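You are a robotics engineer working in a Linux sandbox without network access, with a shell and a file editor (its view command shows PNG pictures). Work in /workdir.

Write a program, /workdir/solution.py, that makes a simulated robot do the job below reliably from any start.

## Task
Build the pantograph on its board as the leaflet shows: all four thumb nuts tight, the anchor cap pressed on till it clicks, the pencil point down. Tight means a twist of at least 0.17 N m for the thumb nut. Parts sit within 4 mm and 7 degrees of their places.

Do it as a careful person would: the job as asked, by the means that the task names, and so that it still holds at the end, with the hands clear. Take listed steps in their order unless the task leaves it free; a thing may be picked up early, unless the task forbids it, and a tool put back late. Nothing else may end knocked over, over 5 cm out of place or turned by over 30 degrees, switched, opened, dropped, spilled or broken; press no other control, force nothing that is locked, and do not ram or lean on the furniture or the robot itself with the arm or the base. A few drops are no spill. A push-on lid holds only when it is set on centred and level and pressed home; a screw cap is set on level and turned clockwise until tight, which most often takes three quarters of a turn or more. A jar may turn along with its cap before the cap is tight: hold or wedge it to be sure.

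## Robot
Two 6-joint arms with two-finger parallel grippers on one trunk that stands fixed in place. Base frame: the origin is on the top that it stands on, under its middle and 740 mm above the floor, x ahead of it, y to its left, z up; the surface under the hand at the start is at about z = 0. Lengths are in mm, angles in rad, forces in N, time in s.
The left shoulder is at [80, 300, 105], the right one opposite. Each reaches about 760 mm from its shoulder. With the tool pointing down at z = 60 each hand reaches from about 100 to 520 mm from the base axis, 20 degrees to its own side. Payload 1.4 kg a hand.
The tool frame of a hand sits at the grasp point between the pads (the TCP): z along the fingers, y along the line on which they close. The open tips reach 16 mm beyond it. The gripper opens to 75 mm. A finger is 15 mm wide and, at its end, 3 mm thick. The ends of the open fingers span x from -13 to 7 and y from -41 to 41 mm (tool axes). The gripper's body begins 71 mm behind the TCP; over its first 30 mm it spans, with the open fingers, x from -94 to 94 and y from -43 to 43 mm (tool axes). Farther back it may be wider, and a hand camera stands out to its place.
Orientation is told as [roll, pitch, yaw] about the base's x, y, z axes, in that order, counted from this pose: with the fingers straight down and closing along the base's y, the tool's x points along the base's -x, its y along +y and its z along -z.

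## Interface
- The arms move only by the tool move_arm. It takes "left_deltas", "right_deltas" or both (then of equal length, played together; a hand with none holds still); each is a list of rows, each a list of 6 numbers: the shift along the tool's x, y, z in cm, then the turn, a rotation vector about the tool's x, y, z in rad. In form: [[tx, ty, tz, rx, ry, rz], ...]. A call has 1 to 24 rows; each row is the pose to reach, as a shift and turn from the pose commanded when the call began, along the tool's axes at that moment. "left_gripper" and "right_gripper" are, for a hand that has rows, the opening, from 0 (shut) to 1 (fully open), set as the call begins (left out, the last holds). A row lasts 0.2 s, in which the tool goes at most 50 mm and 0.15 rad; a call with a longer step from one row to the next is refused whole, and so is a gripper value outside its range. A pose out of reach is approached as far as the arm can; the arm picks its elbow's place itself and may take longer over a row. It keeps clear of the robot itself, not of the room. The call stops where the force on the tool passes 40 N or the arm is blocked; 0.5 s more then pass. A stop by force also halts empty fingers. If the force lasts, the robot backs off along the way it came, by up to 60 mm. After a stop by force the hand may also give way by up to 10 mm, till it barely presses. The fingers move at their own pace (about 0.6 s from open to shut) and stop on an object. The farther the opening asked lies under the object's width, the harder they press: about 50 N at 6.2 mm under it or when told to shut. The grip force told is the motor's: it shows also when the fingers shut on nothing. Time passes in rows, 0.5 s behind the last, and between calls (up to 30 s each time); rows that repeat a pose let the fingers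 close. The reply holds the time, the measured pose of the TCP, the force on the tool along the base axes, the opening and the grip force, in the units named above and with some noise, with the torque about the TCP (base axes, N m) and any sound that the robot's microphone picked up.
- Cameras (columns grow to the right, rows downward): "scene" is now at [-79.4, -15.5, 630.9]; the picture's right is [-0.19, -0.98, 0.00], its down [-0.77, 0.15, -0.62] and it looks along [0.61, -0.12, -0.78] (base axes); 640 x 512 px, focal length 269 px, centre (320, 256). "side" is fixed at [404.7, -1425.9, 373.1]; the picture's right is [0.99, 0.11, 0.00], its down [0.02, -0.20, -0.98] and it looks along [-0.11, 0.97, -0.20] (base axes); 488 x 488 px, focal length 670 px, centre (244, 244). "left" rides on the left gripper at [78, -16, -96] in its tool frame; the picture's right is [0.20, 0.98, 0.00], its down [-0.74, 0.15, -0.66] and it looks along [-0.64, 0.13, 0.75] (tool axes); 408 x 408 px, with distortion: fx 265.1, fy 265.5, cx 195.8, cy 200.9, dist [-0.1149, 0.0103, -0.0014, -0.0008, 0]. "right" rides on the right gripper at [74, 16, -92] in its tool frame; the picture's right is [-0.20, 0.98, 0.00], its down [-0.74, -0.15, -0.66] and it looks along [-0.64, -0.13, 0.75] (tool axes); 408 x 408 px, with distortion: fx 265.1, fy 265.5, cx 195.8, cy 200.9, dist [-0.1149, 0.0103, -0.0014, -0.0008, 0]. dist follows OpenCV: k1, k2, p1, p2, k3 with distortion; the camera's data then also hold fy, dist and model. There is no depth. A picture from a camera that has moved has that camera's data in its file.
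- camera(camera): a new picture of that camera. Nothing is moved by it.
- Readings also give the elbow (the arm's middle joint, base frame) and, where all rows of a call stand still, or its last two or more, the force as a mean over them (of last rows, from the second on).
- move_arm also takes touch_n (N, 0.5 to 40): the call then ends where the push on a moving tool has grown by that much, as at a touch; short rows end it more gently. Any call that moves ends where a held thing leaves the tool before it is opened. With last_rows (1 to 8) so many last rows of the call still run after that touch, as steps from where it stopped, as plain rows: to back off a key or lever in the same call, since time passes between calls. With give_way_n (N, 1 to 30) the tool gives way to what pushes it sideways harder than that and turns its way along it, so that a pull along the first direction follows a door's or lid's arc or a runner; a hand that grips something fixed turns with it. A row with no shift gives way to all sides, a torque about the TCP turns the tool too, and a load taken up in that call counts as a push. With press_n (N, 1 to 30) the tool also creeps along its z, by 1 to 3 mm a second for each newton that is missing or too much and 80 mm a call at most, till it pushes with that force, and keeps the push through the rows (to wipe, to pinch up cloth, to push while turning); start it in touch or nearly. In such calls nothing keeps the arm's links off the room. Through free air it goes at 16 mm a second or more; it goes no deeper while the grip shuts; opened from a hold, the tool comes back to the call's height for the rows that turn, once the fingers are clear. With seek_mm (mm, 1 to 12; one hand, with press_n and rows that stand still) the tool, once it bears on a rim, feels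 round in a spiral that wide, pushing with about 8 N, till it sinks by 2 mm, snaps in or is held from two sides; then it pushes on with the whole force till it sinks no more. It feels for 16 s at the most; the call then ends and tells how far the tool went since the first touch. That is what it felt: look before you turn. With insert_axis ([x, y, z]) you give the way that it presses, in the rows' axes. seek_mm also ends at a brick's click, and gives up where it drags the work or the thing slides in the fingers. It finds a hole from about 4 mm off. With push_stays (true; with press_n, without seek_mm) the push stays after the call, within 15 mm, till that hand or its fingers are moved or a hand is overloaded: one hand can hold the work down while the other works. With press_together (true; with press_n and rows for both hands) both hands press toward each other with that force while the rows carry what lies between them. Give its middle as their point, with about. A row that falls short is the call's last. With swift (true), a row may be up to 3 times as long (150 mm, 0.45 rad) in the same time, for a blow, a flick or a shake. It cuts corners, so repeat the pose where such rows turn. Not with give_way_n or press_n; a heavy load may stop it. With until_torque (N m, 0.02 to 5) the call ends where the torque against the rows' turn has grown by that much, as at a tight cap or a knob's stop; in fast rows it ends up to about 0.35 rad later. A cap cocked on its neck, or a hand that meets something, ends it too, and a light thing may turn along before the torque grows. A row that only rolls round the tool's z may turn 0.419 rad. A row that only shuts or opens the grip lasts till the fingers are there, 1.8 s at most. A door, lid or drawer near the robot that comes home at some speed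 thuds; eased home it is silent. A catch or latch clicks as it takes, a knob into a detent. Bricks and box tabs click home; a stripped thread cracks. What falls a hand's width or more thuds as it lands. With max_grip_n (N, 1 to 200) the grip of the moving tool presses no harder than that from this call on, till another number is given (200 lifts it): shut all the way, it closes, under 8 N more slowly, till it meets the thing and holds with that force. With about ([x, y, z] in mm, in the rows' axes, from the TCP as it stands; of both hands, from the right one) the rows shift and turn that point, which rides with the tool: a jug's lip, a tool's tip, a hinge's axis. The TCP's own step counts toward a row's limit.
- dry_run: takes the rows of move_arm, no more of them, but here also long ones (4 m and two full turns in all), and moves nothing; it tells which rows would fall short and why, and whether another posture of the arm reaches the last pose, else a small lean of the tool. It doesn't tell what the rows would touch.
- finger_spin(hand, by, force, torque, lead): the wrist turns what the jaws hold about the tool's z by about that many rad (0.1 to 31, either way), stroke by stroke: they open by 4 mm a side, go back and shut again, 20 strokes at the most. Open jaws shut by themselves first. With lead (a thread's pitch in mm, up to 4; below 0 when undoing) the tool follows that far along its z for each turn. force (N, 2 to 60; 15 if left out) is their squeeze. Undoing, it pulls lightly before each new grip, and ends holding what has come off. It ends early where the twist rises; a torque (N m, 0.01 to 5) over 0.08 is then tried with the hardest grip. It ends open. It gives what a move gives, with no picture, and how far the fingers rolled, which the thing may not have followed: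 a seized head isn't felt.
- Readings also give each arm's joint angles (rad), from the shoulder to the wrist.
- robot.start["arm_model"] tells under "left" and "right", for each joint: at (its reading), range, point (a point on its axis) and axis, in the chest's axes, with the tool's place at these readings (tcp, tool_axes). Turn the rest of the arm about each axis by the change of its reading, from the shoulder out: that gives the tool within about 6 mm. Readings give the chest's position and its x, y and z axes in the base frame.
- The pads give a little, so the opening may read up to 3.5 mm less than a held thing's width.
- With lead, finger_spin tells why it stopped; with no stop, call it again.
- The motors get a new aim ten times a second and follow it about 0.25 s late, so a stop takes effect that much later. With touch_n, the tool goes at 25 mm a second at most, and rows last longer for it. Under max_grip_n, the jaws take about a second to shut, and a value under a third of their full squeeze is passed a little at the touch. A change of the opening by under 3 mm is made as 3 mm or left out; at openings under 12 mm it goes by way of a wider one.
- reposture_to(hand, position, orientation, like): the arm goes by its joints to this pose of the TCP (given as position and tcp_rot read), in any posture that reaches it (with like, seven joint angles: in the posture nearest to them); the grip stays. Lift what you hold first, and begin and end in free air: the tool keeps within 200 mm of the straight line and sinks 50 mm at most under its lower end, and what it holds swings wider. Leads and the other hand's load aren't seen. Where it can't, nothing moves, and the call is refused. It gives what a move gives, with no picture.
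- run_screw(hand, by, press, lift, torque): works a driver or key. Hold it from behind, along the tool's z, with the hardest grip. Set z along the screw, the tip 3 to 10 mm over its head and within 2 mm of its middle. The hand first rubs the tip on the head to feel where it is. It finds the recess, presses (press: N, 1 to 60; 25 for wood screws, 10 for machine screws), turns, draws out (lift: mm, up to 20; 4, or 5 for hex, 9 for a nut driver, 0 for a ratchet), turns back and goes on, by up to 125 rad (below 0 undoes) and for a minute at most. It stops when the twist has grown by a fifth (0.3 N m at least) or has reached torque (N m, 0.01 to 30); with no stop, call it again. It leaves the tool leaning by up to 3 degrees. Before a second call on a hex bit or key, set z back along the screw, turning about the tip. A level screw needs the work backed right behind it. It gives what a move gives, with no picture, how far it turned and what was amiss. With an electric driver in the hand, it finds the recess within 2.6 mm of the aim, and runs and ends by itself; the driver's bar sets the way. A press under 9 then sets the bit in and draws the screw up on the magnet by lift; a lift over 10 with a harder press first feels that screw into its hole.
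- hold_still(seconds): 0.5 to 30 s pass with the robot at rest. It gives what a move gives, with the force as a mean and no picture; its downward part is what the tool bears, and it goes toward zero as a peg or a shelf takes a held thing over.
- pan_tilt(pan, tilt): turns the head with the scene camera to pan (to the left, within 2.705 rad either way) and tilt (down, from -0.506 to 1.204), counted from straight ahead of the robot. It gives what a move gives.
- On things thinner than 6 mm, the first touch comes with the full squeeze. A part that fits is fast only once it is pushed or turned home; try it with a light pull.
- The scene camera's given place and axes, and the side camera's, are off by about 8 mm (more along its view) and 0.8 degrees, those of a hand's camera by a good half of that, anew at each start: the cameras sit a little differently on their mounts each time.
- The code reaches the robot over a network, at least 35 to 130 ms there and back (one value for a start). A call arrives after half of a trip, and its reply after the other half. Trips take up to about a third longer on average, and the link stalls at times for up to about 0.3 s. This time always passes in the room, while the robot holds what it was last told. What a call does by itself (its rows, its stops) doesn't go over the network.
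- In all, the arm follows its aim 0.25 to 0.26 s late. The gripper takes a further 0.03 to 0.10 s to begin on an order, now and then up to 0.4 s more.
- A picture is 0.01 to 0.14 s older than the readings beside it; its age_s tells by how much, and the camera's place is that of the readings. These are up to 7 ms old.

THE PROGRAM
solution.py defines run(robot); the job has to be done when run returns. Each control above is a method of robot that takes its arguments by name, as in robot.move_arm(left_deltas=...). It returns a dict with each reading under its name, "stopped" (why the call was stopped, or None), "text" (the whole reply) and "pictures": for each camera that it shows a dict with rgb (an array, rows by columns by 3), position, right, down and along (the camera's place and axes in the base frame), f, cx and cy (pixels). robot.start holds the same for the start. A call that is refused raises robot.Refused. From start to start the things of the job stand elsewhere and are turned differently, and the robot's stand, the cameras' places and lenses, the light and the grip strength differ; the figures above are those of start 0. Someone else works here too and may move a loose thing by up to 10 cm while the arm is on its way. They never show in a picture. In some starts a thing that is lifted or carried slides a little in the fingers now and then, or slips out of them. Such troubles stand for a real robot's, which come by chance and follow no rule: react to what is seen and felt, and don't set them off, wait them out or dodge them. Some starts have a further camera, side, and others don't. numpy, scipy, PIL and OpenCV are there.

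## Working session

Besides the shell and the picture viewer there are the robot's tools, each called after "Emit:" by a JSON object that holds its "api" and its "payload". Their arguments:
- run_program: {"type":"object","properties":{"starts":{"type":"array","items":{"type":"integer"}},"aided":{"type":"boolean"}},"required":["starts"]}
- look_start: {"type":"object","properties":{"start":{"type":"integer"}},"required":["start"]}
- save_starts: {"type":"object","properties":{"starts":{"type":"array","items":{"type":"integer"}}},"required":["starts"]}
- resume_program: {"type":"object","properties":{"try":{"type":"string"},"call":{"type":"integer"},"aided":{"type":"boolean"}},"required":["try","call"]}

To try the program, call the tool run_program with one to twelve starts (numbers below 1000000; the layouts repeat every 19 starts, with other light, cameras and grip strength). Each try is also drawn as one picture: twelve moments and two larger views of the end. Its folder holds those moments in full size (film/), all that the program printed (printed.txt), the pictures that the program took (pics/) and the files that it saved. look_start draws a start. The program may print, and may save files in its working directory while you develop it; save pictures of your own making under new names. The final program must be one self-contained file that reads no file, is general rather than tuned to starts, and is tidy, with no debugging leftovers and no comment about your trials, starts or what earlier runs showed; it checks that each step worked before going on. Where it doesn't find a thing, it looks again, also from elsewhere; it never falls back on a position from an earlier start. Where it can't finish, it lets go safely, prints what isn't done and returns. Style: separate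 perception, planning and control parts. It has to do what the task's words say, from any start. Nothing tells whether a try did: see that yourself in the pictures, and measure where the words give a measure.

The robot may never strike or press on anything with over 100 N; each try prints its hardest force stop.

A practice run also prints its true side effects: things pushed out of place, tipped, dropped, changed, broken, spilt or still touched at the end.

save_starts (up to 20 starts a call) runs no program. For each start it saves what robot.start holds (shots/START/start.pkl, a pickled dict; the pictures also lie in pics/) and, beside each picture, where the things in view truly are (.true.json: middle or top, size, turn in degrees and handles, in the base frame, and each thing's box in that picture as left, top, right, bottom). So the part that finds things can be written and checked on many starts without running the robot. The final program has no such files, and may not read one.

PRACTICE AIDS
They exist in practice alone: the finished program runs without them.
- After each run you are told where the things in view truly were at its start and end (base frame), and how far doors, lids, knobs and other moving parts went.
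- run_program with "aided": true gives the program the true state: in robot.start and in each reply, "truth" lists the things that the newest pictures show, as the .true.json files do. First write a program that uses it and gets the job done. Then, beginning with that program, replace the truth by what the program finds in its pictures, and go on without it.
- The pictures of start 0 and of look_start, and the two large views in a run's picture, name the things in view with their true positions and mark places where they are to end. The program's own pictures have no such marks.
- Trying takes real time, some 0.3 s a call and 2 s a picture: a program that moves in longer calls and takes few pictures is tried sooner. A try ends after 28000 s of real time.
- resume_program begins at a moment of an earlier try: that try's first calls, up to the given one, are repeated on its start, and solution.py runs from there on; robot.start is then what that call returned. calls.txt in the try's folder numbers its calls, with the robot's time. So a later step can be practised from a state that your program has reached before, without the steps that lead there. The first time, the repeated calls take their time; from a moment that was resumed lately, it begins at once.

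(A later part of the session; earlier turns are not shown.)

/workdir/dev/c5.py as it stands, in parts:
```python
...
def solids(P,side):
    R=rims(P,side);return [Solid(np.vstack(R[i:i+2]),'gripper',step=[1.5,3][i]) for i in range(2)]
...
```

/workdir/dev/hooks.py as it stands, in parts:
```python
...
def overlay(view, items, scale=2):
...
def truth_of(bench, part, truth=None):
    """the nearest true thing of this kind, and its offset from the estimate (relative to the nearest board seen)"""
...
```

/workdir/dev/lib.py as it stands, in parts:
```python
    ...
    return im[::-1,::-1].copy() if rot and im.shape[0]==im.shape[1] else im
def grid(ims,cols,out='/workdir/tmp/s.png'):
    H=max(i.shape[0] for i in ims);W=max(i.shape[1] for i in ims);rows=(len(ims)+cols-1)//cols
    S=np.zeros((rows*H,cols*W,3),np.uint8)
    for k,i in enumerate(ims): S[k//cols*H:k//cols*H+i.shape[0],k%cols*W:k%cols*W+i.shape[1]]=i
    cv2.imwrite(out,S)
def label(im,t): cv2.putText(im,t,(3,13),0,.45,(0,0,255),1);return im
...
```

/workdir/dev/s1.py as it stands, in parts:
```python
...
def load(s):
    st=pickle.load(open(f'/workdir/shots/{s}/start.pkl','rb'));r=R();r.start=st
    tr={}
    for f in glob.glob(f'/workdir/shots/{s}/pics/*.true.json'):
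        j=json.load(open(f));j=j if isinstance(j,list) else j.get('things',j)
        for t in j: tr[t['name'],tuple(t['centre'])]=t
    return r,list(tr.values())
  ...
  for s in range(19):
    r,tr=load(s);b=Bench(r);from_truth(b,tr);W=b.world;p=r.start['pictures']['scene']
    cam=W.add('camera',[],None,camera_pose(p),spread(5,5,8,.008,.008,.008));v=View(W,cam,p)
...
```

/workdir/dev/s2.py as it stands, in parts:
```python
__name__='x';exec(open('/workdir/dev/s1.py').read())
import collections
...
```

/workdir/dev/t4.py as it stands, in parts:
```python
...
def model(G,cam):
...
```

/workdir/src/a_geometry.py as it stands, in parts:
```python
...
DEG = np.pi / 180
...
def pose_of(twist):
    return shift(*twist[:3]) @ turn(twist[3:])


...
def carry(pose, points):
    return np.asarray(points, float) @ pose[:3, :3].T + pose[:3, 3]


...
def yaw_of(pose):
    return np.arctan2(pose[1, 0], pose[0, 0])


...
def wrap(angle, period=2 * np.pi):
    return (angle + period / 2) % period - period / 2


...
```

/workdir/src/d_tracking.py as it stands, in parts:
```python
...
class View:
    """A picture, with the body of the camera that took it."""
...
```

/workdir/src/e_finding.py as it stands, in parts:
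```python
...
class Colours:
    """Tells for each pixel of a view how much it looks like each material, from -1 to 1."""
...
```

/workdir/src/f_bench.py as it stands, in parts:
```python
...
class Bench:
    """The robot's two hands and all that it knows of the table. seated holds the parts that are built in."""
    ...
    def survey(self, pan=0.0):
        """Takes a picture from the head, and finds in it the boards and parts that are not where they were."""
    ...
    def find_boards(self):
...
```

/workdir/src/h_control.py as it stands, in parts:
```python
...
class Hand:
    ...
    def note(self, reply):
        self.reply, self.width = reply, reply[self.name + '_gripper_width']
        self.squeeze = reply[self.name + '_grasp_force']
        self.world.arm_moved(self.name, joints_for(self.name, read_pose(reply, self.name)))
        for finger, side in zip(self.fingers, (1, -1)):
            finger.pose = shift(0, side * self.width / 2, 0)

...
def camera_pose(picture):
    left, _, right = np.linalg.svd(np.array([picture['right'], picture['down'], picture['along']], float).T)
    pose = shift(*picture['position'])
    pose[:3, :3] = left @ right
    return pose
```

```bash
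cd /workdir; cat > dev/s3.py <<'EOF'
__name__='x';exec(open('/workdir/dev/s1.py').read())
import os;os.chdir('/workdir/tmp')
class Fake:
    def __init__(s,start,pic): s.start=start;s.pic=pic
    def pan_tilt(s,**k): pass
    def camera(s,camera): return {'pictures':{'scene':s.pic}}
def alltruth(s): return load(s)[1]
def case(s):
    if s>=100:
        s-=100;st,L=pickle.load(open(f'/workdir/runs/011_start{s}/log.pkl','rb'));e=[e for e in L if e[0]=='scene'][0];b=Bench(Fake(st,e[2]))
        for h in b.hands: h.note(e[3])
    else:
        r,tr=load(s);b=Bench(Fake(r.start,r.start['pictures']['scene']))
    return b,alltruth(s)
ims=[]
for s in map(int,sys.argv[1:]):
    b,tr=case(s);t=time.time();b.survey();t=time.time()-t
    out=[]
    for B in b.boards+[b.leaflet]:
        c=[x for x in tr if x['name']==B.name]
        if not B.known: out.append(B.name+' MISSING')
        elif c: out.append('%s %s %.1f'%(B.name[:4],(np.array(c[0]['centre'][:2])-carry(B.pose,B.solids[0].middle)[:2]).round(),wrap(c[0]['yaw']*DEG-yaw_of(B.pose),np.pi)/DEG))
    for p in b.parts:
        x=truth_of(b,p,tr)
        if x is None: out.append(p.name+' MISSING');continue
        v=x.split();d=np.linalg.norm(np.array(x[x.index('[')+1:x.index(']')].split(),float));lo=[float(a) for a in x.split('low ')[1].split()[0].split('/')]
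        if d>6 or abs(lo[0]-lo[1])>4: out.append(p.name+x[8:])
    print(s,'%.0fs'%t,' | '.join(out))
    im=overlay(b.view,[(o,b.view.pose_of(o)) for o in b.boards+[b.leaflet]+b.parts if o.known]);ims.append(label(im[150:800,100:1180].copy(),str(s)))
grid(ims[:4],2)
EOF
python dev/s3.py 101 102 104 105 109 117
```

```text
Traceback (most recent call last):
  File "/workdir/dev/s3.py", line 17, in <module>
    b,tr=case(s);t=time.time();b.survey();t=time.time()-t
         ~~~~^^^
  File "/workdir/dev/s3.py", line 11, in case
    for h in b.hands: h.note(e[3])
                      ~~~~~~^^^^^^
  File "/workdir/src/h_control.py", line 52, in note
    self.reply, self.width = reply, reply[self.name + '_gripper_width']
                                    ~~~~~^^^^^^^^^^^^^^^^^^^^^^^^^^^^^^
KeyError: 'left_gripper_width'
```

```bash
cd /workdir; sed -i "s/for h in b.hands: h.note(e\[3\])/for h in b.hands: h.note([x for x in L[:L.index(e)] if x[0]=='move'][-1][3])/; s/L.index(e)/[x[0] for x in L].index('scene')/" dev/s3.py; python dev/s3.py 101 102 104 105 109 117
```

```text
101 12s pant [14. -6.] 0.4 | bar  [ 11. -11.] 1.1 | pencil MISSING | socket bar [-53.9 -23.6] low 26.0/26.0 tilt 0/0 | plain long bar [ 45.7 -12.3] low 26.0/26.0 tilt 0/0 | short bar [18.2  9.6] low 26.0/26.0 tilt 0/0 | short bar MISSING | tracer pivot MISSING | black pivot MISSING | black pivot MISSING | black pivot MISSING | thumb nut [ 4.7 -3.8] low 18.0/18.0 tilt 0/90 | thumb nut [  38.6 -495.2] low 18.0/18.0 tilt 0/90 | anchor cap MISSING
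102 13s pant [-8.  3.] -0.3 | bar  [-12.  -3.] 0.5 | pencil [ -155.4 -1025.2] low 4.0/0.0 tilt 1/90 | socket bar MISSING | plain long bar [ 1.2 13.5] low 26.0/26.0 tilt 0/0 | short bar [-57.5   1.6] low 26.0/26.0 tilt 0/0 | short bar [-0.6  9.6] low 26.0/26.0 tilt 0/0 | tracer pivot [ 1.3 -6.7] low 0.0/0.0 tilt 0/90 | black pivot [ 1.6 -6.1] low 0.0/0.0 tilt 0/90 | black pivot MISSING | black pivot MISSING | thumb nut [ 7.1 -1.5] low 18.0/18.0 tilt 0/90 | thumb nut [-148.4 -462.2] low 18.0/18.0 tilt 0/90
104 11s pant [ -7. -17.] 0.1 | bar  [ -7. -23.] 0.8 | pencil [112.9 289.2] low 4.0/0.0 tilt 1/90 | socket bar [-53.9 -18.6] low 26.0/26.0 tilt 0/0 | plain long bar [ 45.7 -10.9] low 26.0/26.0 tilt 0/0 | short bar [16.2 -4. ] low 26.0/26.0 tilt 0/0 | short bar [-33.1 -24.5] low 26.0/26.0 tilt 0/0 | tracer pivot [6.  8.9] low 0.0/0.0 tilt 0/90 | black pivot MISSING | black pivot MISSING | black pivot MISSING | thumb nut [-10.9   0.5] low 18.0/0.0 tilt 0/90 | thumb nut [-138. -471.] low 0.0/18.0 tilt 0/90
105 13s pant [4. 4.] 0.2 | bar  [ 4. 10.] -2.0 | pencil MISSING | socket bar MISSING | short bar [-61.5  19. ] low 26.0/26.0 tilt 0/0 | short bar [-7.8 -5.2] low 26.0/26.0 tilt 0/0 | tracer pivot MISSING | black pivot MISSING | black pivot MISSING | black pivot MISSING | thumb nut [ 7.4 -2.4] low 18.0/18.0 tilt 0/90
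109 13s pant [ 5. -5.] -0.4 | bar  [  6. -11.] -0.0 | pencil MISSING | socket bar [-49.5 -26.6] low 26.0/26.0 tilt 0/0 | plain long bar [ 47.6 -30. ] low 26.0/26.0 tilt 0/0 | short bar [24.4 16.5] low 26.0/26.0 tilt 0/0 | short bar MISSING | tracer pivot [  3.9 -11.2] low 0.0/0.0 tilt 0/90 | black pivot [6.1 7.7] low 0.0/0.0 tilt 0/90 | black pivot MISSING | black pivot MISSING | thumb nut [ 2.9 -2.1] low -6.0/0.0 tilt 53/90 | thumb nut [ 9.3 -3.8] low 18.0/18.0 tilt 0/90 | thumb nut [  31.2 -497.5] low 18.0/18.0 tilt 0/90
117 13s pant [-1.  6.] 0.3 | bar  [-4.  5.] 0.5 | pencil [  54.5 -829.6] low 4.0/0.0 tilt 1/90 | tracer pivot MISSING | black pivot [ 1.4 -9.6] low 0.0/0.0 tilt 0/90 | black pivot MISSING | black pivot MISSING | thumb nut [ 4.9 -3.7] low 18.0/18.0 tilt 0/90 | thumb nut [ 6.2 -4.2] low 18.0/18.0 tilt 0/90 | thumb nut MISSING | thumb nut MISSING | anchor cap MISSING
```

View /workdir/tmp/s.png

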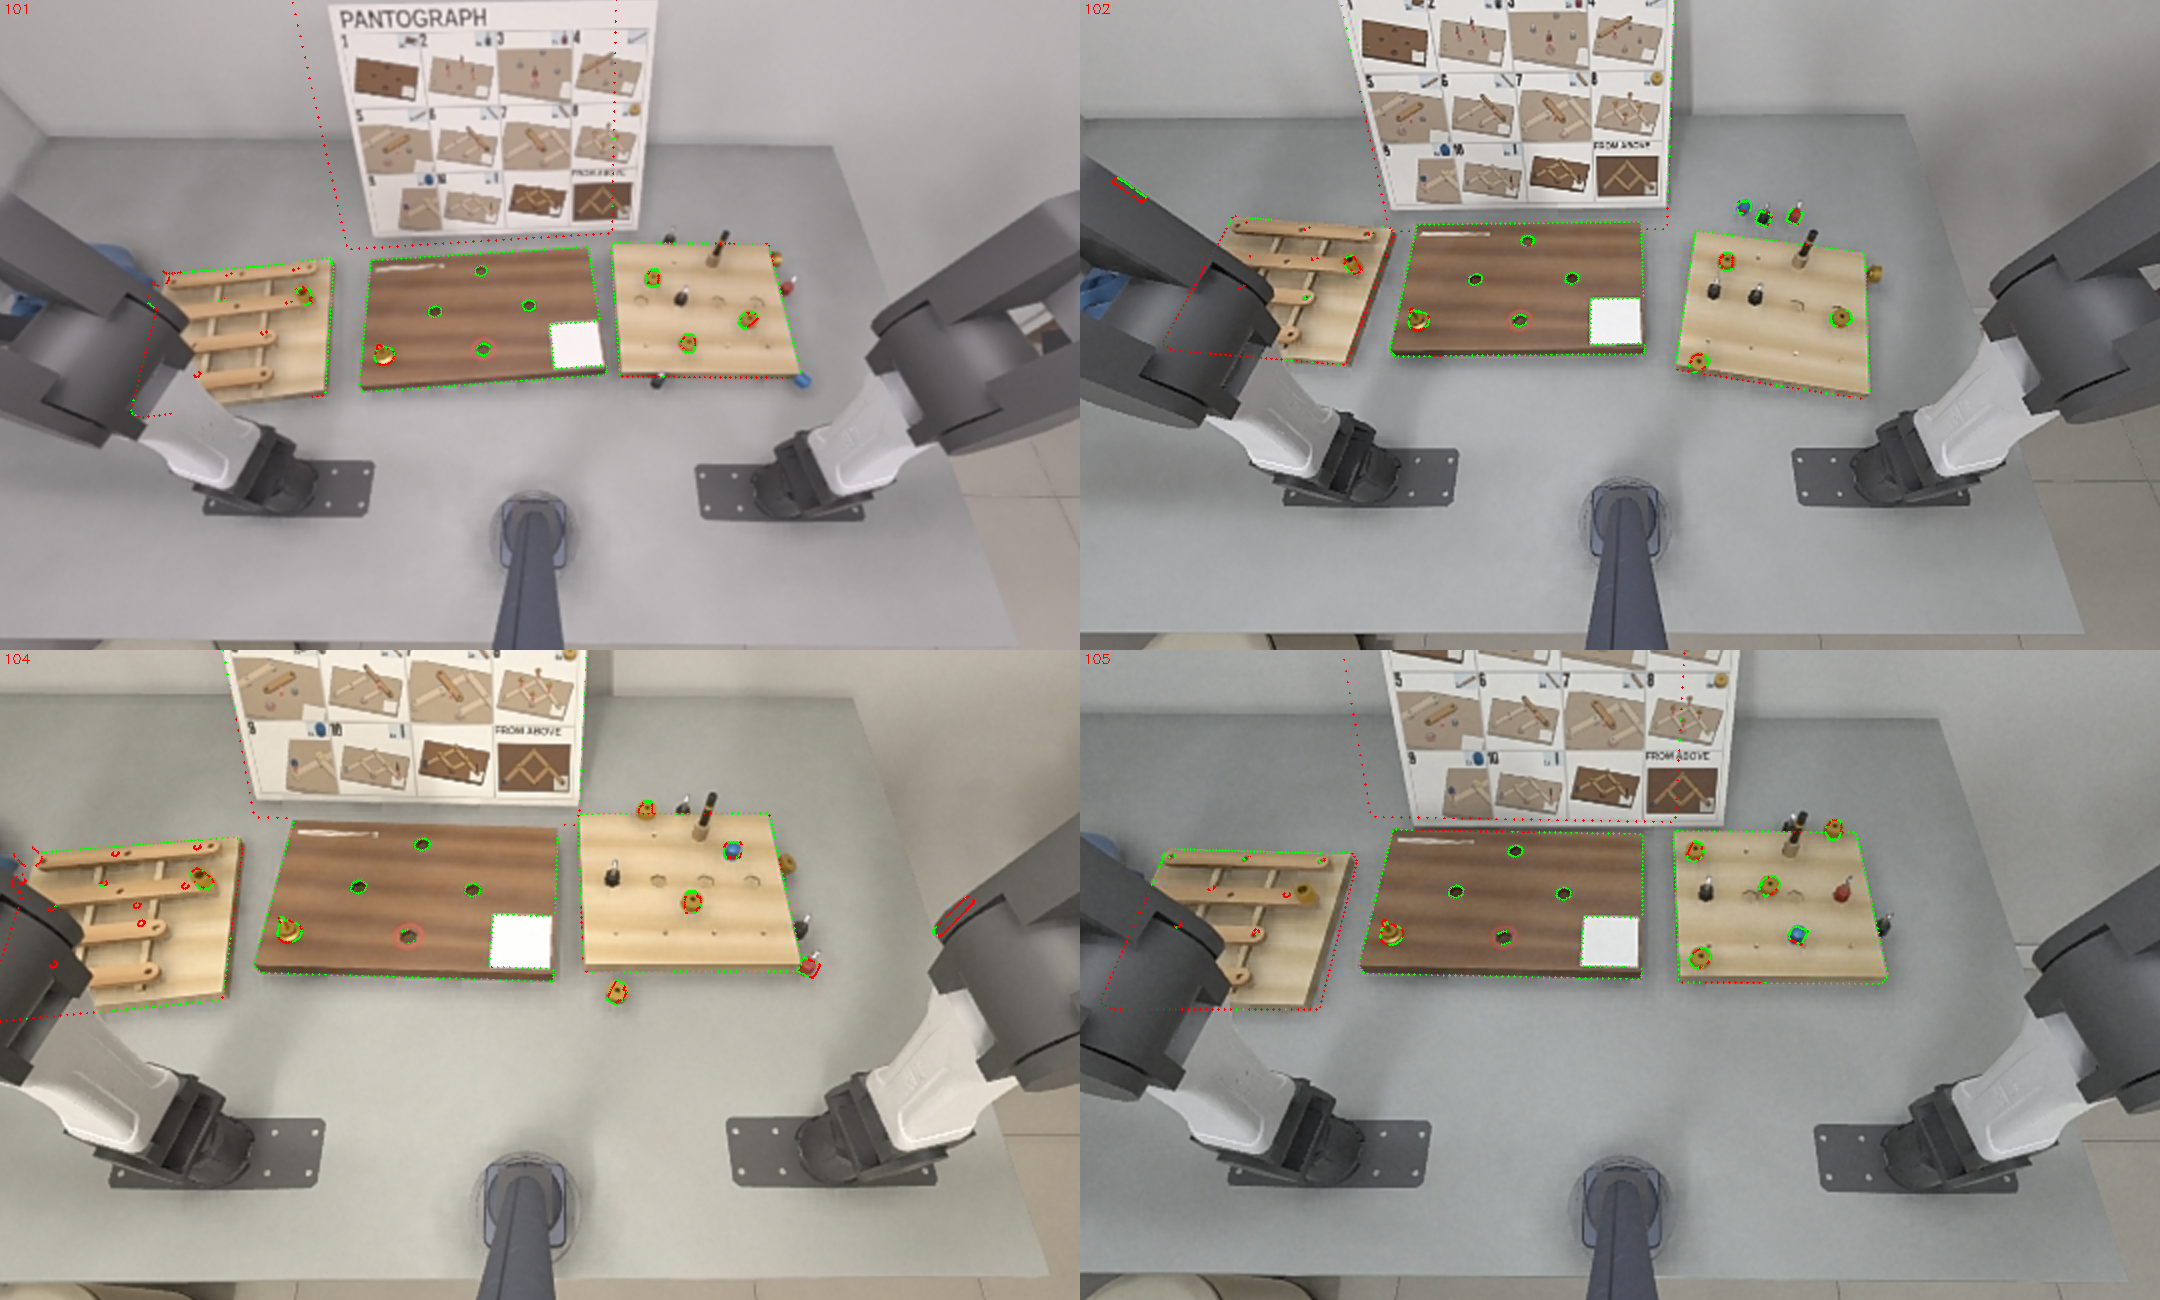

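Emit:
{"api": "run_program", "payload": {"starts": [22,25,27,31,33,34,35,37], "aided": true}}

```text
start 22: the program ran to its end; ended at 19 s after 12 calls; force stops 0; side effects: none; picture: runs/027_start22/film.png
truly, at the start (base frame, mm): pantograph board middle [280.0, 183.0, 23.0], turned -87.0 degrees; pivot middle [304.0, -69.0, 34.0], turned -96.0 degrees; pivot middle [409.0, -215.0, 21.0], turned 145.0 degrees; pivot middle [293.0, -180.0, 34.0], turned -96.0 degrees; tracer pivot middle [287.0, -236.0, 34.0], turned -96.0 degrees; plain long bar middle [369.0, 540.0, 30.0], turned -87.0 degrees; socket bar middle [313.0, 537.0, 37.0], turned -87.0 degrees; short bar middle [257.0, 533.0, 30.0], turned -87.0 degrees; short bar middle [202.0, 530.0, 30.0], turned -87.0 degrees; thick pencil middle [363.0, -188.0, 44.0], turned -96.0 degrees; thumb nut middle [238.0, -41.0, 25.0], turned 129.0 degrees; thumb nut middle [253.0, -167.0, 25.0], turned -90.0 degrees; thumb nut middle [349.0, -274.0, 25.0], turned -152.0 degrees; thumb nut middle [202.0, -273.0, 11.0], turned 179.0 degrees; anchor cap middle [250.0, -281.0, 9.0], turned 56.0 degrees; leaflet middle [546.0, 186.0, 133.0], turned -86.0 degrees
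truly, at the end (base frame, mm): pantograph board middle [280.0, 183.0, 23.0], turned -87.0 degrees; pivot middle [304.0, -69.0, 34.0], turned -96.0 degrees; pivot middle [409.0, -215.0, 21.0], turned 145.0 degrees; pivot middle [293.0, -180.0, 34.0], turned -96.0 degrees; tracer pivot middle [287.0, -236.0, 34.0], turned -96.0 degrees; plain long bar middle [369.0, 540.0, 30.0], turned -87.0 degrees; socket bar middle [313.0, 537.0, 37.0], turned -87.0 degrees; short bar middle [257.0, 533.0, 30.0], turned -87.0 degrees; short bar middle [202.0, 530.0, 30.0], turned -87.0 degrees; thick pencil middle [363.0, -188.0, 44.0], turned -96.0 degrees; thumb nut middle [238.0, -41.0, 25.0], turned 129.0 degrees; thumb nut middle [253.0, -167.0, 25.0], turned -90.0 degrees; thumb nut middle [349.0, -274.0, 25.0], turned -152.0 degrees; thumb nut middle [202.0, -273.0, 11.0], turned 179.0 degrees; anchor cap middle [250.0, -281.0, 9.0], turned 56.0 degrees; bar board middle [285.0, 535.0, 13.0], turned -87.0 degrees

start 25: the program ran to its end; ended at 21 s after 13 calls; force stops 0; side effects: none; picture: runs/027_start25/film.png
truly, at the start (base frame, mm): pantograph board middle [351.0, -64.0, 23.0], turned -95.0 degrees; pivot middle [388.0, -316.0, 34.0], turned -92.0 degrees; pivot middle [386.0, -372.0, 34.0], turned -92.0 degrees; pivot middle [384.0, -428.0, 34.0], turned -92.0 degrees; tracer pivot middle [382.0, -484.0, 34.0], turned -92.0 degrees; plain long bar middle [465.0, 284.0, 30.0], turned -91.0 degrees; socket bar middle [409.0, 285.0, 37.0], turned -91.0 degrees; short bar middle [353.0, 286.0, 30.0], turned -91.0 degrees; short bar middle [297.0, 287.0, 30.0], turned -91.0 degrees; thick pencil middle [455.0, -431.0, 44.0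], turned -92.0 degrees; thumb nut middle [254.0, -323.0, 7.0], turned -159.0 degrees; thumb nut middle [268.0, -511.0, 25.0], turned 125.0 degrees; thumb nut middle [507.0, -379.0, 7.0], turned 77.0 degrees; thumb nut middle [383.0, -550.0, 7.0], turned 132.0 degrees; anchor cap middle [352.0, -428.0, 27.0], turned 96.0 degrees; bar board middle [381.0, 285.0, 13.0], turned -91.0 degrees
truly, at the end (base frame, mm): pantograph board middle [351.0, -64.0, 23.0], turned -95.0 degrees; pivot middle [388.0, -316.0, 34.0], turned -92.0 degrees; pivot middle [386.0, -372.0, 34.0], turned -92.0 degrees; pivot middle [384.0, -428.0, 34.0], turned -92.0 degrees; tracer pivot middle [382.0, -484.0, 34.0], turned -92.0 degrees; plain long bar middle [465.0, 284.0, 30.0], turned -91.0 degrees; socket bar middle [409.0, 285.0, 37.0], turned -91.0 degrees; short bar middle [353.0, 286.0, 30.0], turned -91.0 degrees; short bar middle [297.0, 287.0, 30.0], turned -91.0 degrees; thick pencil middle [455.0, -431.0, 44.0], turned -92.0 degrees; thumb nut middle [254.0, -323.0, 7.0], turned -159.0 degrees; thumb nut middle [268.0, -511.0, 25.0], turned 125.0 degrees; thumb nut middle [507.0, -379.0, 7.0], turned 77.0 degrees; thumb nut middle [383.0, -550.0, 7.0], turned 132.0 degrees; anchor cap middle [352.0, -428.0, 27.0], turned 96.0 degrees; blue drape middle [365.0, 513.0, 18.0], its own corners [[331.0, 526.0, 1.0], [266.0, 453.0, 19.0], [424.0, 501.0, 1.0], [385.0, 597.0, 1.0]], 28% lying open

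start 27: the program ran to its end; ended at 20 s after 12 calls; force stops 0; side effects: none; picture: runs/027_start27/film.png
truly, at the start (base frame, mm): pantograph board middle [356.0, 82.0, 23.0], turned -87.0 degrees; pivot middle [380.0, -151.0, 34.0], turned -90.0 degrees; pivot middle [380.0, -207.0, 34.0], turned -90.0 degrees; pivot middle [500.0, -271.0, 21.0], turned 109.0 degrees; tracer pivot middle [426.0, -366.0, 21.0], turned 155.0 degrees; plain long bar middle [448.0, 427.0, 30.0], turned -86.0 degrees; socket bar middle [392.0, 423.0, 37.0], turned -86.0 degrees; short bar middle [337.0, 419.0, 30.0], turned -86.0 degrees; short bar middle [281.0, 416.0, 30.0], turned -86.0 degrees; thick pencil middle [451.0, -264.0, 44.0], turned -90.0 degrees; thumb nut middle [228.0, -132.0, 7.0], turned 119.0 degrees; thumb nut middle [283.0, -344.0, 25.0], turned 172.0 degrees; thumb nut middle [304.0, -207.0, 25.0], turned -172.0 degrees; thumb nut middle [497.0, -350.0, 10.0], turned 171.0 degrees; anchor cap middle [478.0, -204.0, 27.0], turned -176.0 degrees; pivot board middle [375.0, -235.0, 20.0], turned -90.0 degrees
truly, at the end (base frame, mm): pantograph board middle [356.0, 82.0, 23.0], turned -87.0 degrees; pivot middle [380.0, -151.0, 34.0], turned -90.0 degrees; pivot middle [380.0, -207.0, 34.0], turned -90.0 degrees; pivot middle [500.0, -271.0, 21.0], turned 109.0 degrees; tracer pivot middle [426.0, -366.0, 21.0], turned 155.0 degrees; plain long bar middle [448.0, 427.0, 30.0], turned -86.0 degrees; socket bar middle [392.0, 423.0, 37.0], turned -86.0 degrees; short bar middle [337.0, 419.0, 30.0], turned -86.0 degrees; short bar middle [281.0, 416.0, 30.0], turned -86.0 degrees; thick pencil middle [451.0, -264.0, 44.0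], turned -90.0 degrees; thumb nut middle [228.0, -132.0, 7.0], turned 119.0 degrees; thumb nut middle [283.0, -344.0, 25.0], turned 172.0 degrees; thumb nut middle [304.0, -207.0, 25.0], turned -172.0 degrees; thumb nut middle [497.0, -350.0, 10.0], turned 171.0 degrees; anchor cap middle [478.0, -204.0, 27.0], turned -176.0 degrees; blue drape middle [365.0, 663.0, 18.0], its own corners [[331.0, 676.0, 1.0], [266.0, 603.0, 19.0], [424.0, 651.0, 1.0], [385.0, 747.0, 1.0]], 28% lying open

start 31: the program ran to its end; ended at 21 s after 13 calls; force stops 0; side effects: none; picture: runs/027_start31/film.png
truly, at the start (base frame, mm): pantograph board middle [346.0, -67.0, 23.0], turned -90.0 degrees; pivot middle [356.0, -306.0, 34.0], turned -94.0 degrees; pivot middle [280.0, -520.0, 21.0], turned -69.0 degrees; pivot middle [348.0, -418.0, 34.0], turned -94.0 degrees; tracer pivot middle [345.0, -474.0, 34.0], turned -94.0 degrees; plain long bar middle [427.0, 270.0, 30.0], turned -80.0 degrees; socket bar middle [372.0, 261.0, 37.0], turned -80.0 degrees; short bar middle [317.0, 251.0, 30.0], turned -80.0 degrees; short bar middle [262.0, 242.0, 30.0], turned -80.0 degrees; thick pencil middle [419.0, -423.0, 44.0], turned -94.0 degrees; thumb nut middle [233.0, -303.0, 12.0], turned -92.0 degrees; thumb nut middle [457.0, -513.0, 11.0], turned -68.0 degrees; thumb nut middle [250.0, -414.0, 25.0], turned 46.0 degrees; thumb nut middle [296.0, -475.0, 25.0], turned -70.0 degrees; anchor cap middle [394.0, -347.0, 27.0], turned 99.0 degrees; bar board middle [344.0, 256.0, 13.0], turned -80.0 degrees
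truly, at the end (base frame, mm): pantograph board middle [346.0, -67.0, 23.0], turned -90.0 degrees; pivot middle [356.0, -306.0, 34.0], turned -94.0 degrees; pivot middle [280.0, -520.0, 21.0], turned -69.0 degrees; pivot middle [348.0, -418.0, 34.0], turned -94.0 degrees; tracer pivot middle [345.0, -474.0, 34.0], turned -94.0 degrees; plain long bar middle [427.0, 270.0, 30.0], turned -80.0 degrees; socket bar middle [372.0, 261.0, 37.0], turned -80.0 degrees; short bar middle [317.0, 251.0, 30.0], turned -80.0 degrees; short bar middle [262.0, 242.0, 30.0], turned -80.0 degrees; thick pencil middle [419.0, -423.0, 44.0], turned -94.0 degrees; thumb nut middle [233.0, -303.0, 12.0], turned -92.0 degrees; thumb nut middle [457.0, -513.0, 11.0], turned -68.0 degrees; thumb nut middle [250.0, -414.0, 25.0], turned 46.0 degrees; thumb nut middle [296.0, -475.0, 25.0], turned -70.0 degrees; anchor cap middle [394.0, -347.0, 27.0], turned 99.0 degrees; blue drape middle [365.0, 513.0, 18.0], its own corners [[331.0, 526.0, 1.0], [266.0, 453.0, 19.0], [424.0, 501.0, 1.0], [385.0, 597.0, 1.0]], 28% lying open

start 33: the program ran to its end; ended at 21 s after 13 calls; force stops 0; side effects: none; picture: runs/027_start33/film.png
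truly, at the start (base frame, mm): pantograph board middle [301.0, 25.0, 23.0], turned -93.0 degrees; pivot middle [316.0, -200.0, 34.0], turned -87.0 degrees; pivot middle [450.0, -350.0, 21.0], turned -38.0 degrees; pivot middle [267.0, -420.0, 21.0], turned -161.0 degrees; tracer pivot middle [387.0, -414.0, 21.0], turned 17.0 degrees; plain long bar middle [378.0, 371.0, 30.0], turned -87.0 degrees; socket bar middle [322.0, 369.0, 37.0], turned -87.0 degrees; short bar middle [266.0, 366.0, 30.0], turned -87.0 degrees; short bar middle [210.0, 364.0, 30.0], turned -87.0 degrees; thick pencil middle [391.0, -309.0, 44.0], turned -87.0 degrees; thumb nut middle [194.0, -201.0, 12.0], turned -87.0 degrees; thumb nut middle [201.0, -397.0, 11.0], turned -45.0 degrees; thumb nut middle [256.0, -277.0, 25.0], turned 25.0 degrees; thumb nut middle [382.0, -266.0, 25.0], turned -88.0 degrees; anchor cap middle [345.0, -365.0, 27.0], turned 112.0 degrees; pivot board middle [315.0, -284.0, 20.0], turned -87.0 degrees
truly, at the end (base frame, mm): pantograph board middle [301.0, 25.0, 23.0], turned -93.0 degrees; pivot middle [316.0, -200.0, 34.0], turned -87.0 degrees; pivot middle [450.0, -350.0, 21.0], turned -38.0 degrees; pivot middle [267.0, -420.0, 21.0], turned -161.0 degrees; tracer pivot middle [387.0, -414.0, 21.0], turned 17.0 degrees; plain long bar middle [378.0, 371.0, 30.0], turned -87.0 degrees; socket bar middle [322.0, 369.0, 37.0], turned -87.0 degrees; short bar middle [266.0, 366.0, 30.0], turned -87.0 degrees; short bar middle [210.0, 364.0, 30.0], turned -87.0 degrees; thick pencil middle [391.0, -309.0, 44.0], turned -87.0 degrees; thumb nut middle [194.0, -201.0, 12.0], turned -87.0 degrees; thumb nut middle [201.0, -397.0, 11.0], turned -45.0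 degrees; thumb nut middle [256.0, -277.0, 25.0], turned 25.0 degrees; thumb nut middle [382.0, -266.0, 25.0], turned -88.0 degrees; anchor cap middle [345.0, -365.0, 27.0], turned 112.0 degrees; blue drape middle [315.0, 613.0, 18.0], its own corners [[281.0, 626.0, 1.0], [216.0, 553.0, 19.0], [374.0, 601.0, 1.0], [335.0, 697.0, 1.0]], 28% lying open

start 34: the program ran to its end; ended at 20 s after 12 calls; force stops 0; side effects: none; picture: runs/027_start34/film.png
truly, at the start (base frame, mm): pantograph board middle [349.0, 130.0, 23.0], turned -84.0 degrees; pivot middle [373.0, -116.0, 34.0], turned -95.0 degrees; pivot middle [480.0, -240.0, 21.0], turned -56.0 degrees; pivot middle [363.0, -227.0, 34.0], turned -95.0 degrees; tracer pivot middle [358.0, -283.0, 34.0], turned -95.0 degrees; plain long bar middle [437.0, 482.0, 30.0], turned -82.0 degrees; socket bar middle [382.0, 474.0, 37.0], turned -82.0 degrees; short bar middle [326.0, 466.0, 30.0], turned -82.0 degrees; short bar middle [271.0, 458.0, 30.0], turned -82.0 degrees; thick pencil middle [433.0, -234.0, 44.0], turned -95.0 degrees; thumb nut middle [316.0, -88.0, 25.0], turned -144.0 degrees; thumb nut middle [438.0, -147.0, 25.0], turned 53.0 degrees; thumb nut middle [263.0, -227.0, 25.0], turned 149.0 degrees; thumb nut middle [483.0, -195.0, 7.0], turned -114.0 degrees; anchor cap middle [239.0, -320.0, 9.0], turned 167.0 degrees; bar board middle [354.0, 470.0, 13.0], turned -82.0 degrees
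truly, at the end (base frame, mm): pantograph board middle [349.0, 130.0, 23.0], turned -84.0 degrees; pivot middle [373.0, -116.0, 34.0], turned -95.0 degrees; pivot middle [480.0, -240.0, 21.0], turned -56.0 degrees; pivot middle [363.0, -227.0, 34.0], turned -95.0 degrees; tracer pivot middle [358.0, -283.0, 34.0], turned -95.0 degrees; plain long bar middle [437.0, 482.0, 30.0], turned -82.0 degrees; socket bar middle [382.0, 474.0, 37.0], turned -82.0 degrees; short bar middle [326.0, 466.0, 30.0], turned -82.0 degrees; short bar middle [271.0, 458.0, 30.0], turned -82.0 degrees; thick pencil middle [433.0, -234.0, 44.0], turned -95.0 degrees; thumb nut middle [316.0, -88.0, 25.0], turned -144.0 degrees; thumb nut middle [438.0, -147.0, 25.0], turned 53.0 degrees; thumb nut middle [263.0, -227.0, 25.0], turned 149.0 degrees; thumb nut middle [483.0, -195.0, 7.0], turned -114.0 degrees; anchor cap middle [239.0, -320.0, 9.0], turned 167.0 degrees; blue drape middle [365.0, 713.0, 18.0], its own corners [[331.0, 726.0, 1.0], [266.0, 653.0, 19.0], [424.0, 701.0, 1.0], [385.0, 797.0, 1.0]], 28% lying open

start 35: the program ran to its end; ended at 22 s after 13 calls; force stops 0; side effects: none; picture: runs/027_start35/film.png
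truly, at the start (base frame, mm): pantograph board middle [286.0, -16.0, 23.0], turned -88.0 degrees; pivot middle [259.0, -265.0, 34.0], turned -90.0 degrees; pivot middle [376.0, -320.0, 21.0], turned -43.0 degrees; pivot middle [259.0, -377.0, 34.0], turned -90.0 degrees; tracer pivot middle [260.0, -433.0, 34.0], turned -90.0 degrees; plain long bar middle [340.0, 298.0, 30.0], turned -94.0 degrees; socket bar middle [284.0, 302.0, 37.0], turned -94.0 degrees; short bar middle [228.0, 307.0, 30.0], turned -94.0 degrees; short bar middle [172.0, 311.0, 30.0], turned -94.0 degrees; thick pencil middle [330.0, -377.0, 44.0], turned -90.0 degrees; thumb nut middle [302.0, -238.0, 25.0], turned 140.0 degrees; thumb nut middle [223.0, -349.0, 25.0], turned 91.0 degrees; thumb nut middle [376.0, -365.0, 9.0], turned -82.0 degrees; thumb nut middle [222.0, -484.0, 7.0], turned -166.0 degrees; anchor cap middle [316.0, -538.0, 9.0], turned -119.0 degrees; bar board middle [256.0, 305.0, 13.0], turned -94.0 degrees
truly, at the end (base frame, mm): pantograph board middle [286.0, -16.0, 23.0], turned -88.0 degrees; pivot middle [259.0, -265.0, 34.0], turned -90.0 degrees; pivot middle [376.0, -320.0, 21.0], turned -43.0 degrees; pivot middle [259.0, -377.0, 34.0], turned -90.0 degrees; tracer pivot middle [260.0, -433.0, 34.0], turned -90.0 degrees; plain long bar middle [340.0, 298.0, 30.0], turned -94.0 degrees; socket bar middle [284.0, 302.0, 37.0], turned -94.0 degrees; short bar middle [228.0, 307.0, 30.0], turned -94.0 degrees; short bar middle [172.0, 311.0, 30.0], turned -94.0 degrees; thick pencil middle [330.0, -377.0, 44.0], turned -90.0 degrees; thumb nut middle [302.0, -238.0, 25.0], turned 140.0 degrees; thumb nut middle [223.0, -349.0, 25.0], turned 91.0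 degrees; thumb nut middle [376.0, -365.0, 9.0], turned -82.0 degrees; thumb nut middle [222.0, -484.0, 7.0], turned -166.0 degrees; anchor cap middle [316.0, -538.0, 9.0], turned -119.0 degrees; blue drape middle [265.0, 563.0, 18.0], its own corners [[231.0, 576.0, 1.0], [166.0, 503.0, 19.0], [324.0, 551.0, 1.0], [285.0, 647.0, 1.0]], 28% lying open

start 37: the program ran to its end; ended at 22 s after 13 calls; force stops 0; side effects: none; picture: runs/027_start37/film.png
truly, at the start (base frame, mm): pantograph board middle [327.0, 18.0, 23.0], turned -90.0 degrees; pivot middle [380.0, -201.0, 34.0], turned -90.0 degrees; pivot middle [253.0, -396.0, 21.0], turned -158.0 degrees; pivot middle [499.0, -237.0, 21.0], turned 162.0 degrees; tracer pivot middle [380.0, -369.0, 34.0], turned -90.0 degrees; plain long bar middle [431.0, 362.0, 30.0], turned -78.0 degrees; socket bar middle [376.0, 350.0, 37.0], turned -78.0 degrees; short bar middle [321.0, 338.0, 30.0], turned -78.0 degrees; short bar middle [266.0, 326.0, 30.0], turned -78.0 degrees; thick pencil middle [451.0, -314.0, 44.0], turned -90.0 degrees; thumb nut middle [297.0, -226.0, 25.0], turned 15.0 degrees; thumb nut middle [425.0, -400.0, 25.0], turned 26.0 degrees; thumb nut middle [292.0, -312.0, 26.0], turned -172.0 degrees; thumb nut middle [483.0, -381.0, 25.0], turned -113.0 degrees; anchor cap middle [376.0, -323.0, 27.0], turned 141.0 degrees; pivot board middle [375.0, -285.0, 20.0], turned -90.0 degrees
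truly, at the end (base frame, mm): pantograph board middle [327.0, 18.0, 23.0], turned -90.0 degrees; pivot middle [380.0, -201.0, 34.0], turned -90.0 degrees; pivot middle [253.0, -396.0, 21.0], turned -158.0 degrees; pivot middle [499.0, -237.0, 21.0], turned 162.0 degrees; tracer pivot middle [380.0, -369.0, 34.0], turned -90.0 degrees; plain long bar middle [431.0, 362.0, 30.0], turned -78.0 degrees; socket bar middle [376.0, 350.0, 37.0], turned -78.0 degrees; short bar middle [321.0, 338.0, 30.0], turned -78.0 degrees; short bar middle [266.0, 326.0, 30.0], turned -78.0 degrees; thick pencil middle [451.0, -314.0, 44.0], turned -90.0 degrees; thumb nut middle [297.0, -226.0, 25.0], turned 15.0 degrees; thumb nut middle [425.0, -400.0, 25.0], turned 26.0 degrees; thumb nut middle [292.0, -312.0, 26.0], turned -172.0 degrees; thumb nut middle [483.0, -381.0, 25.0], turned -113.0 degrees; anchor cap middle [376.0, -323.0, 27.0], turned 141.0 degrees; blue drape middle [365.0, 613.0, 18.0], its own corners [[331.0, 626.0, 1.0], [266.0, 553.0, 19.0], [424.0, 601.0, 1.0], [385.0, 697.0, 1.0]], 28% lying open
```

```bash
cd /workdir; python - <<'EOF'
s=open('dev/s3.py').read()
s=s.replace("    else:\n        r,tr=load(s)","    elif s>=19:\n        st,L=pickle.load(open(f'/workdir/runs/027_start{s}/scene.pkl','rb'));b=Bench(Fake(st,L[0]['pictures']['scene']));s%=19\n        for h in b.hands: h.note(L[0])\n    else:\n        r,tr=load(s)")
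s=s.replace("ims=[]\nfor s in map(int,sys.argv[1:]):","ims=[]\nfor s in map(int,sys.argv[1:] if 's3' in sys.argv[0] else []):").replace("grid(ims[:4],2)","if ims: grid(ims[:4],2)")
open('dev/s3.py','w').write(s)
EOF
cat > dev/s4.py <<'EOF'
exec(open('/workdir/dev/s3.py').read())
ims=[]
pal={'table':(128,128,128),'paper':(255,255,255),'walnut':(30,60,110),'pine':(170,230,240),'beech':(80,140,230),'brass':(0,255,255),'black':(0,0,0),'red':(0,0,255),'blue':(255,0,0)}
for s in map(int,sys.argv[1:]):
    b,tr=case(s);b.head.pose=camera_pose(b.robot.pic);b.view=View(b.world,b.head_camera,b.robot.pic);b.find_boards();c=Colours(b.view)
    k=np.argmin([c.distances[n] for n in pal],0);im=np.array(list(pal.values()),np.uint8)[k];im[c.blocked]=(0,90,0)
    f=lambda a:cv2.resize(a[170:330,50:560],None,fx=2,fy=2,interpolation=cv2.INTER_NEAREST)
    ims+=[f(b.robot.pic['rgb'][...,::-1]),f(im)]
grid(ims,2)
EOF
python dev/s4.py 22 25 31 35
```

```text
Traceback (most recent call last):
  File "/workdir/dev/s4.py", line 5, in <module>
    b,tr=case(s);b.head.pose=camera_pose(b.robot.pic);b.view=View(b.world,b.head_camera,b.robot.pic);b.find_boards();c=Colours(b.view)
         ~~~~^^^
  File "<string>", line 14, in case
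  File "/workdir/src/h_control.py", line 52, in note
    self.reply, self.width = reply, reply[self.name + '_gripper_width']
                                    ~~~~~^^^^^^^^^^^^^^^^^^^^^^^^^^^^^^
KeyError: 'left_gripper_width'
```

View /workdir/tmp/s.png

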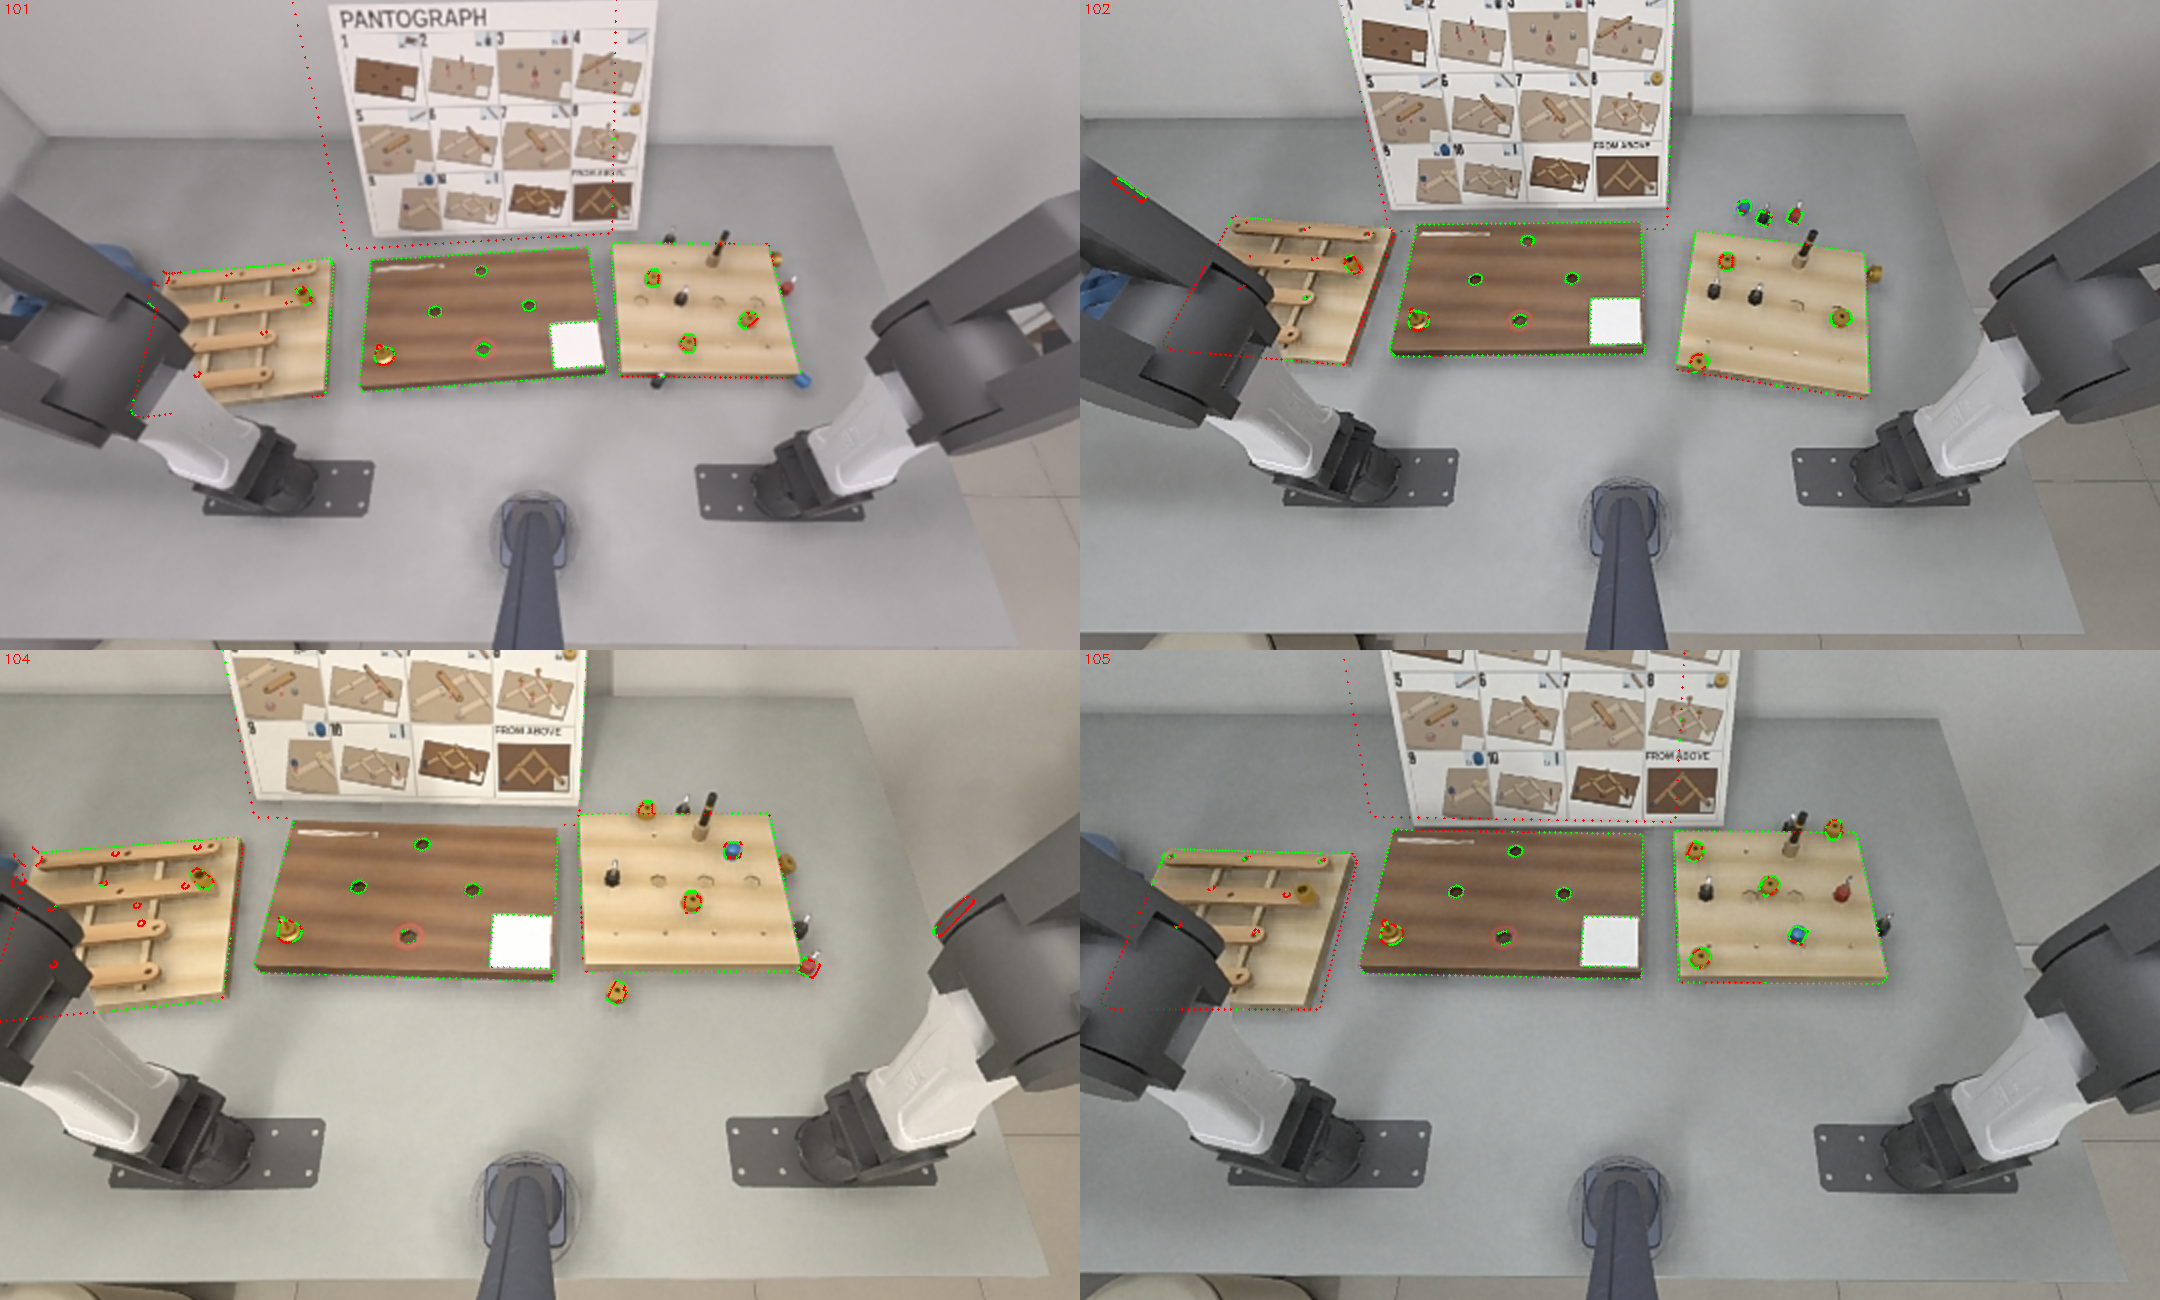

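```bash
cd /workdir; python - <<'EOF'
s=open('dev/s3.py').read()
s=s.replace(";s%=19\n        for h in b.hands: h.note(L[0])",";M=pickle.load(open(f'/workdir/runs/027_start{s}/moves.pkl','rb'));s%=19\n        for h in b.hands: h.model.joints=[m for m in M if m[1]==h.name][-1][5]")
open('dev/s3.py','w').write(s)
EOF
rm tmp/s.png; python dev/s4.py 22 25 31 35
```

```text
(no output)
```

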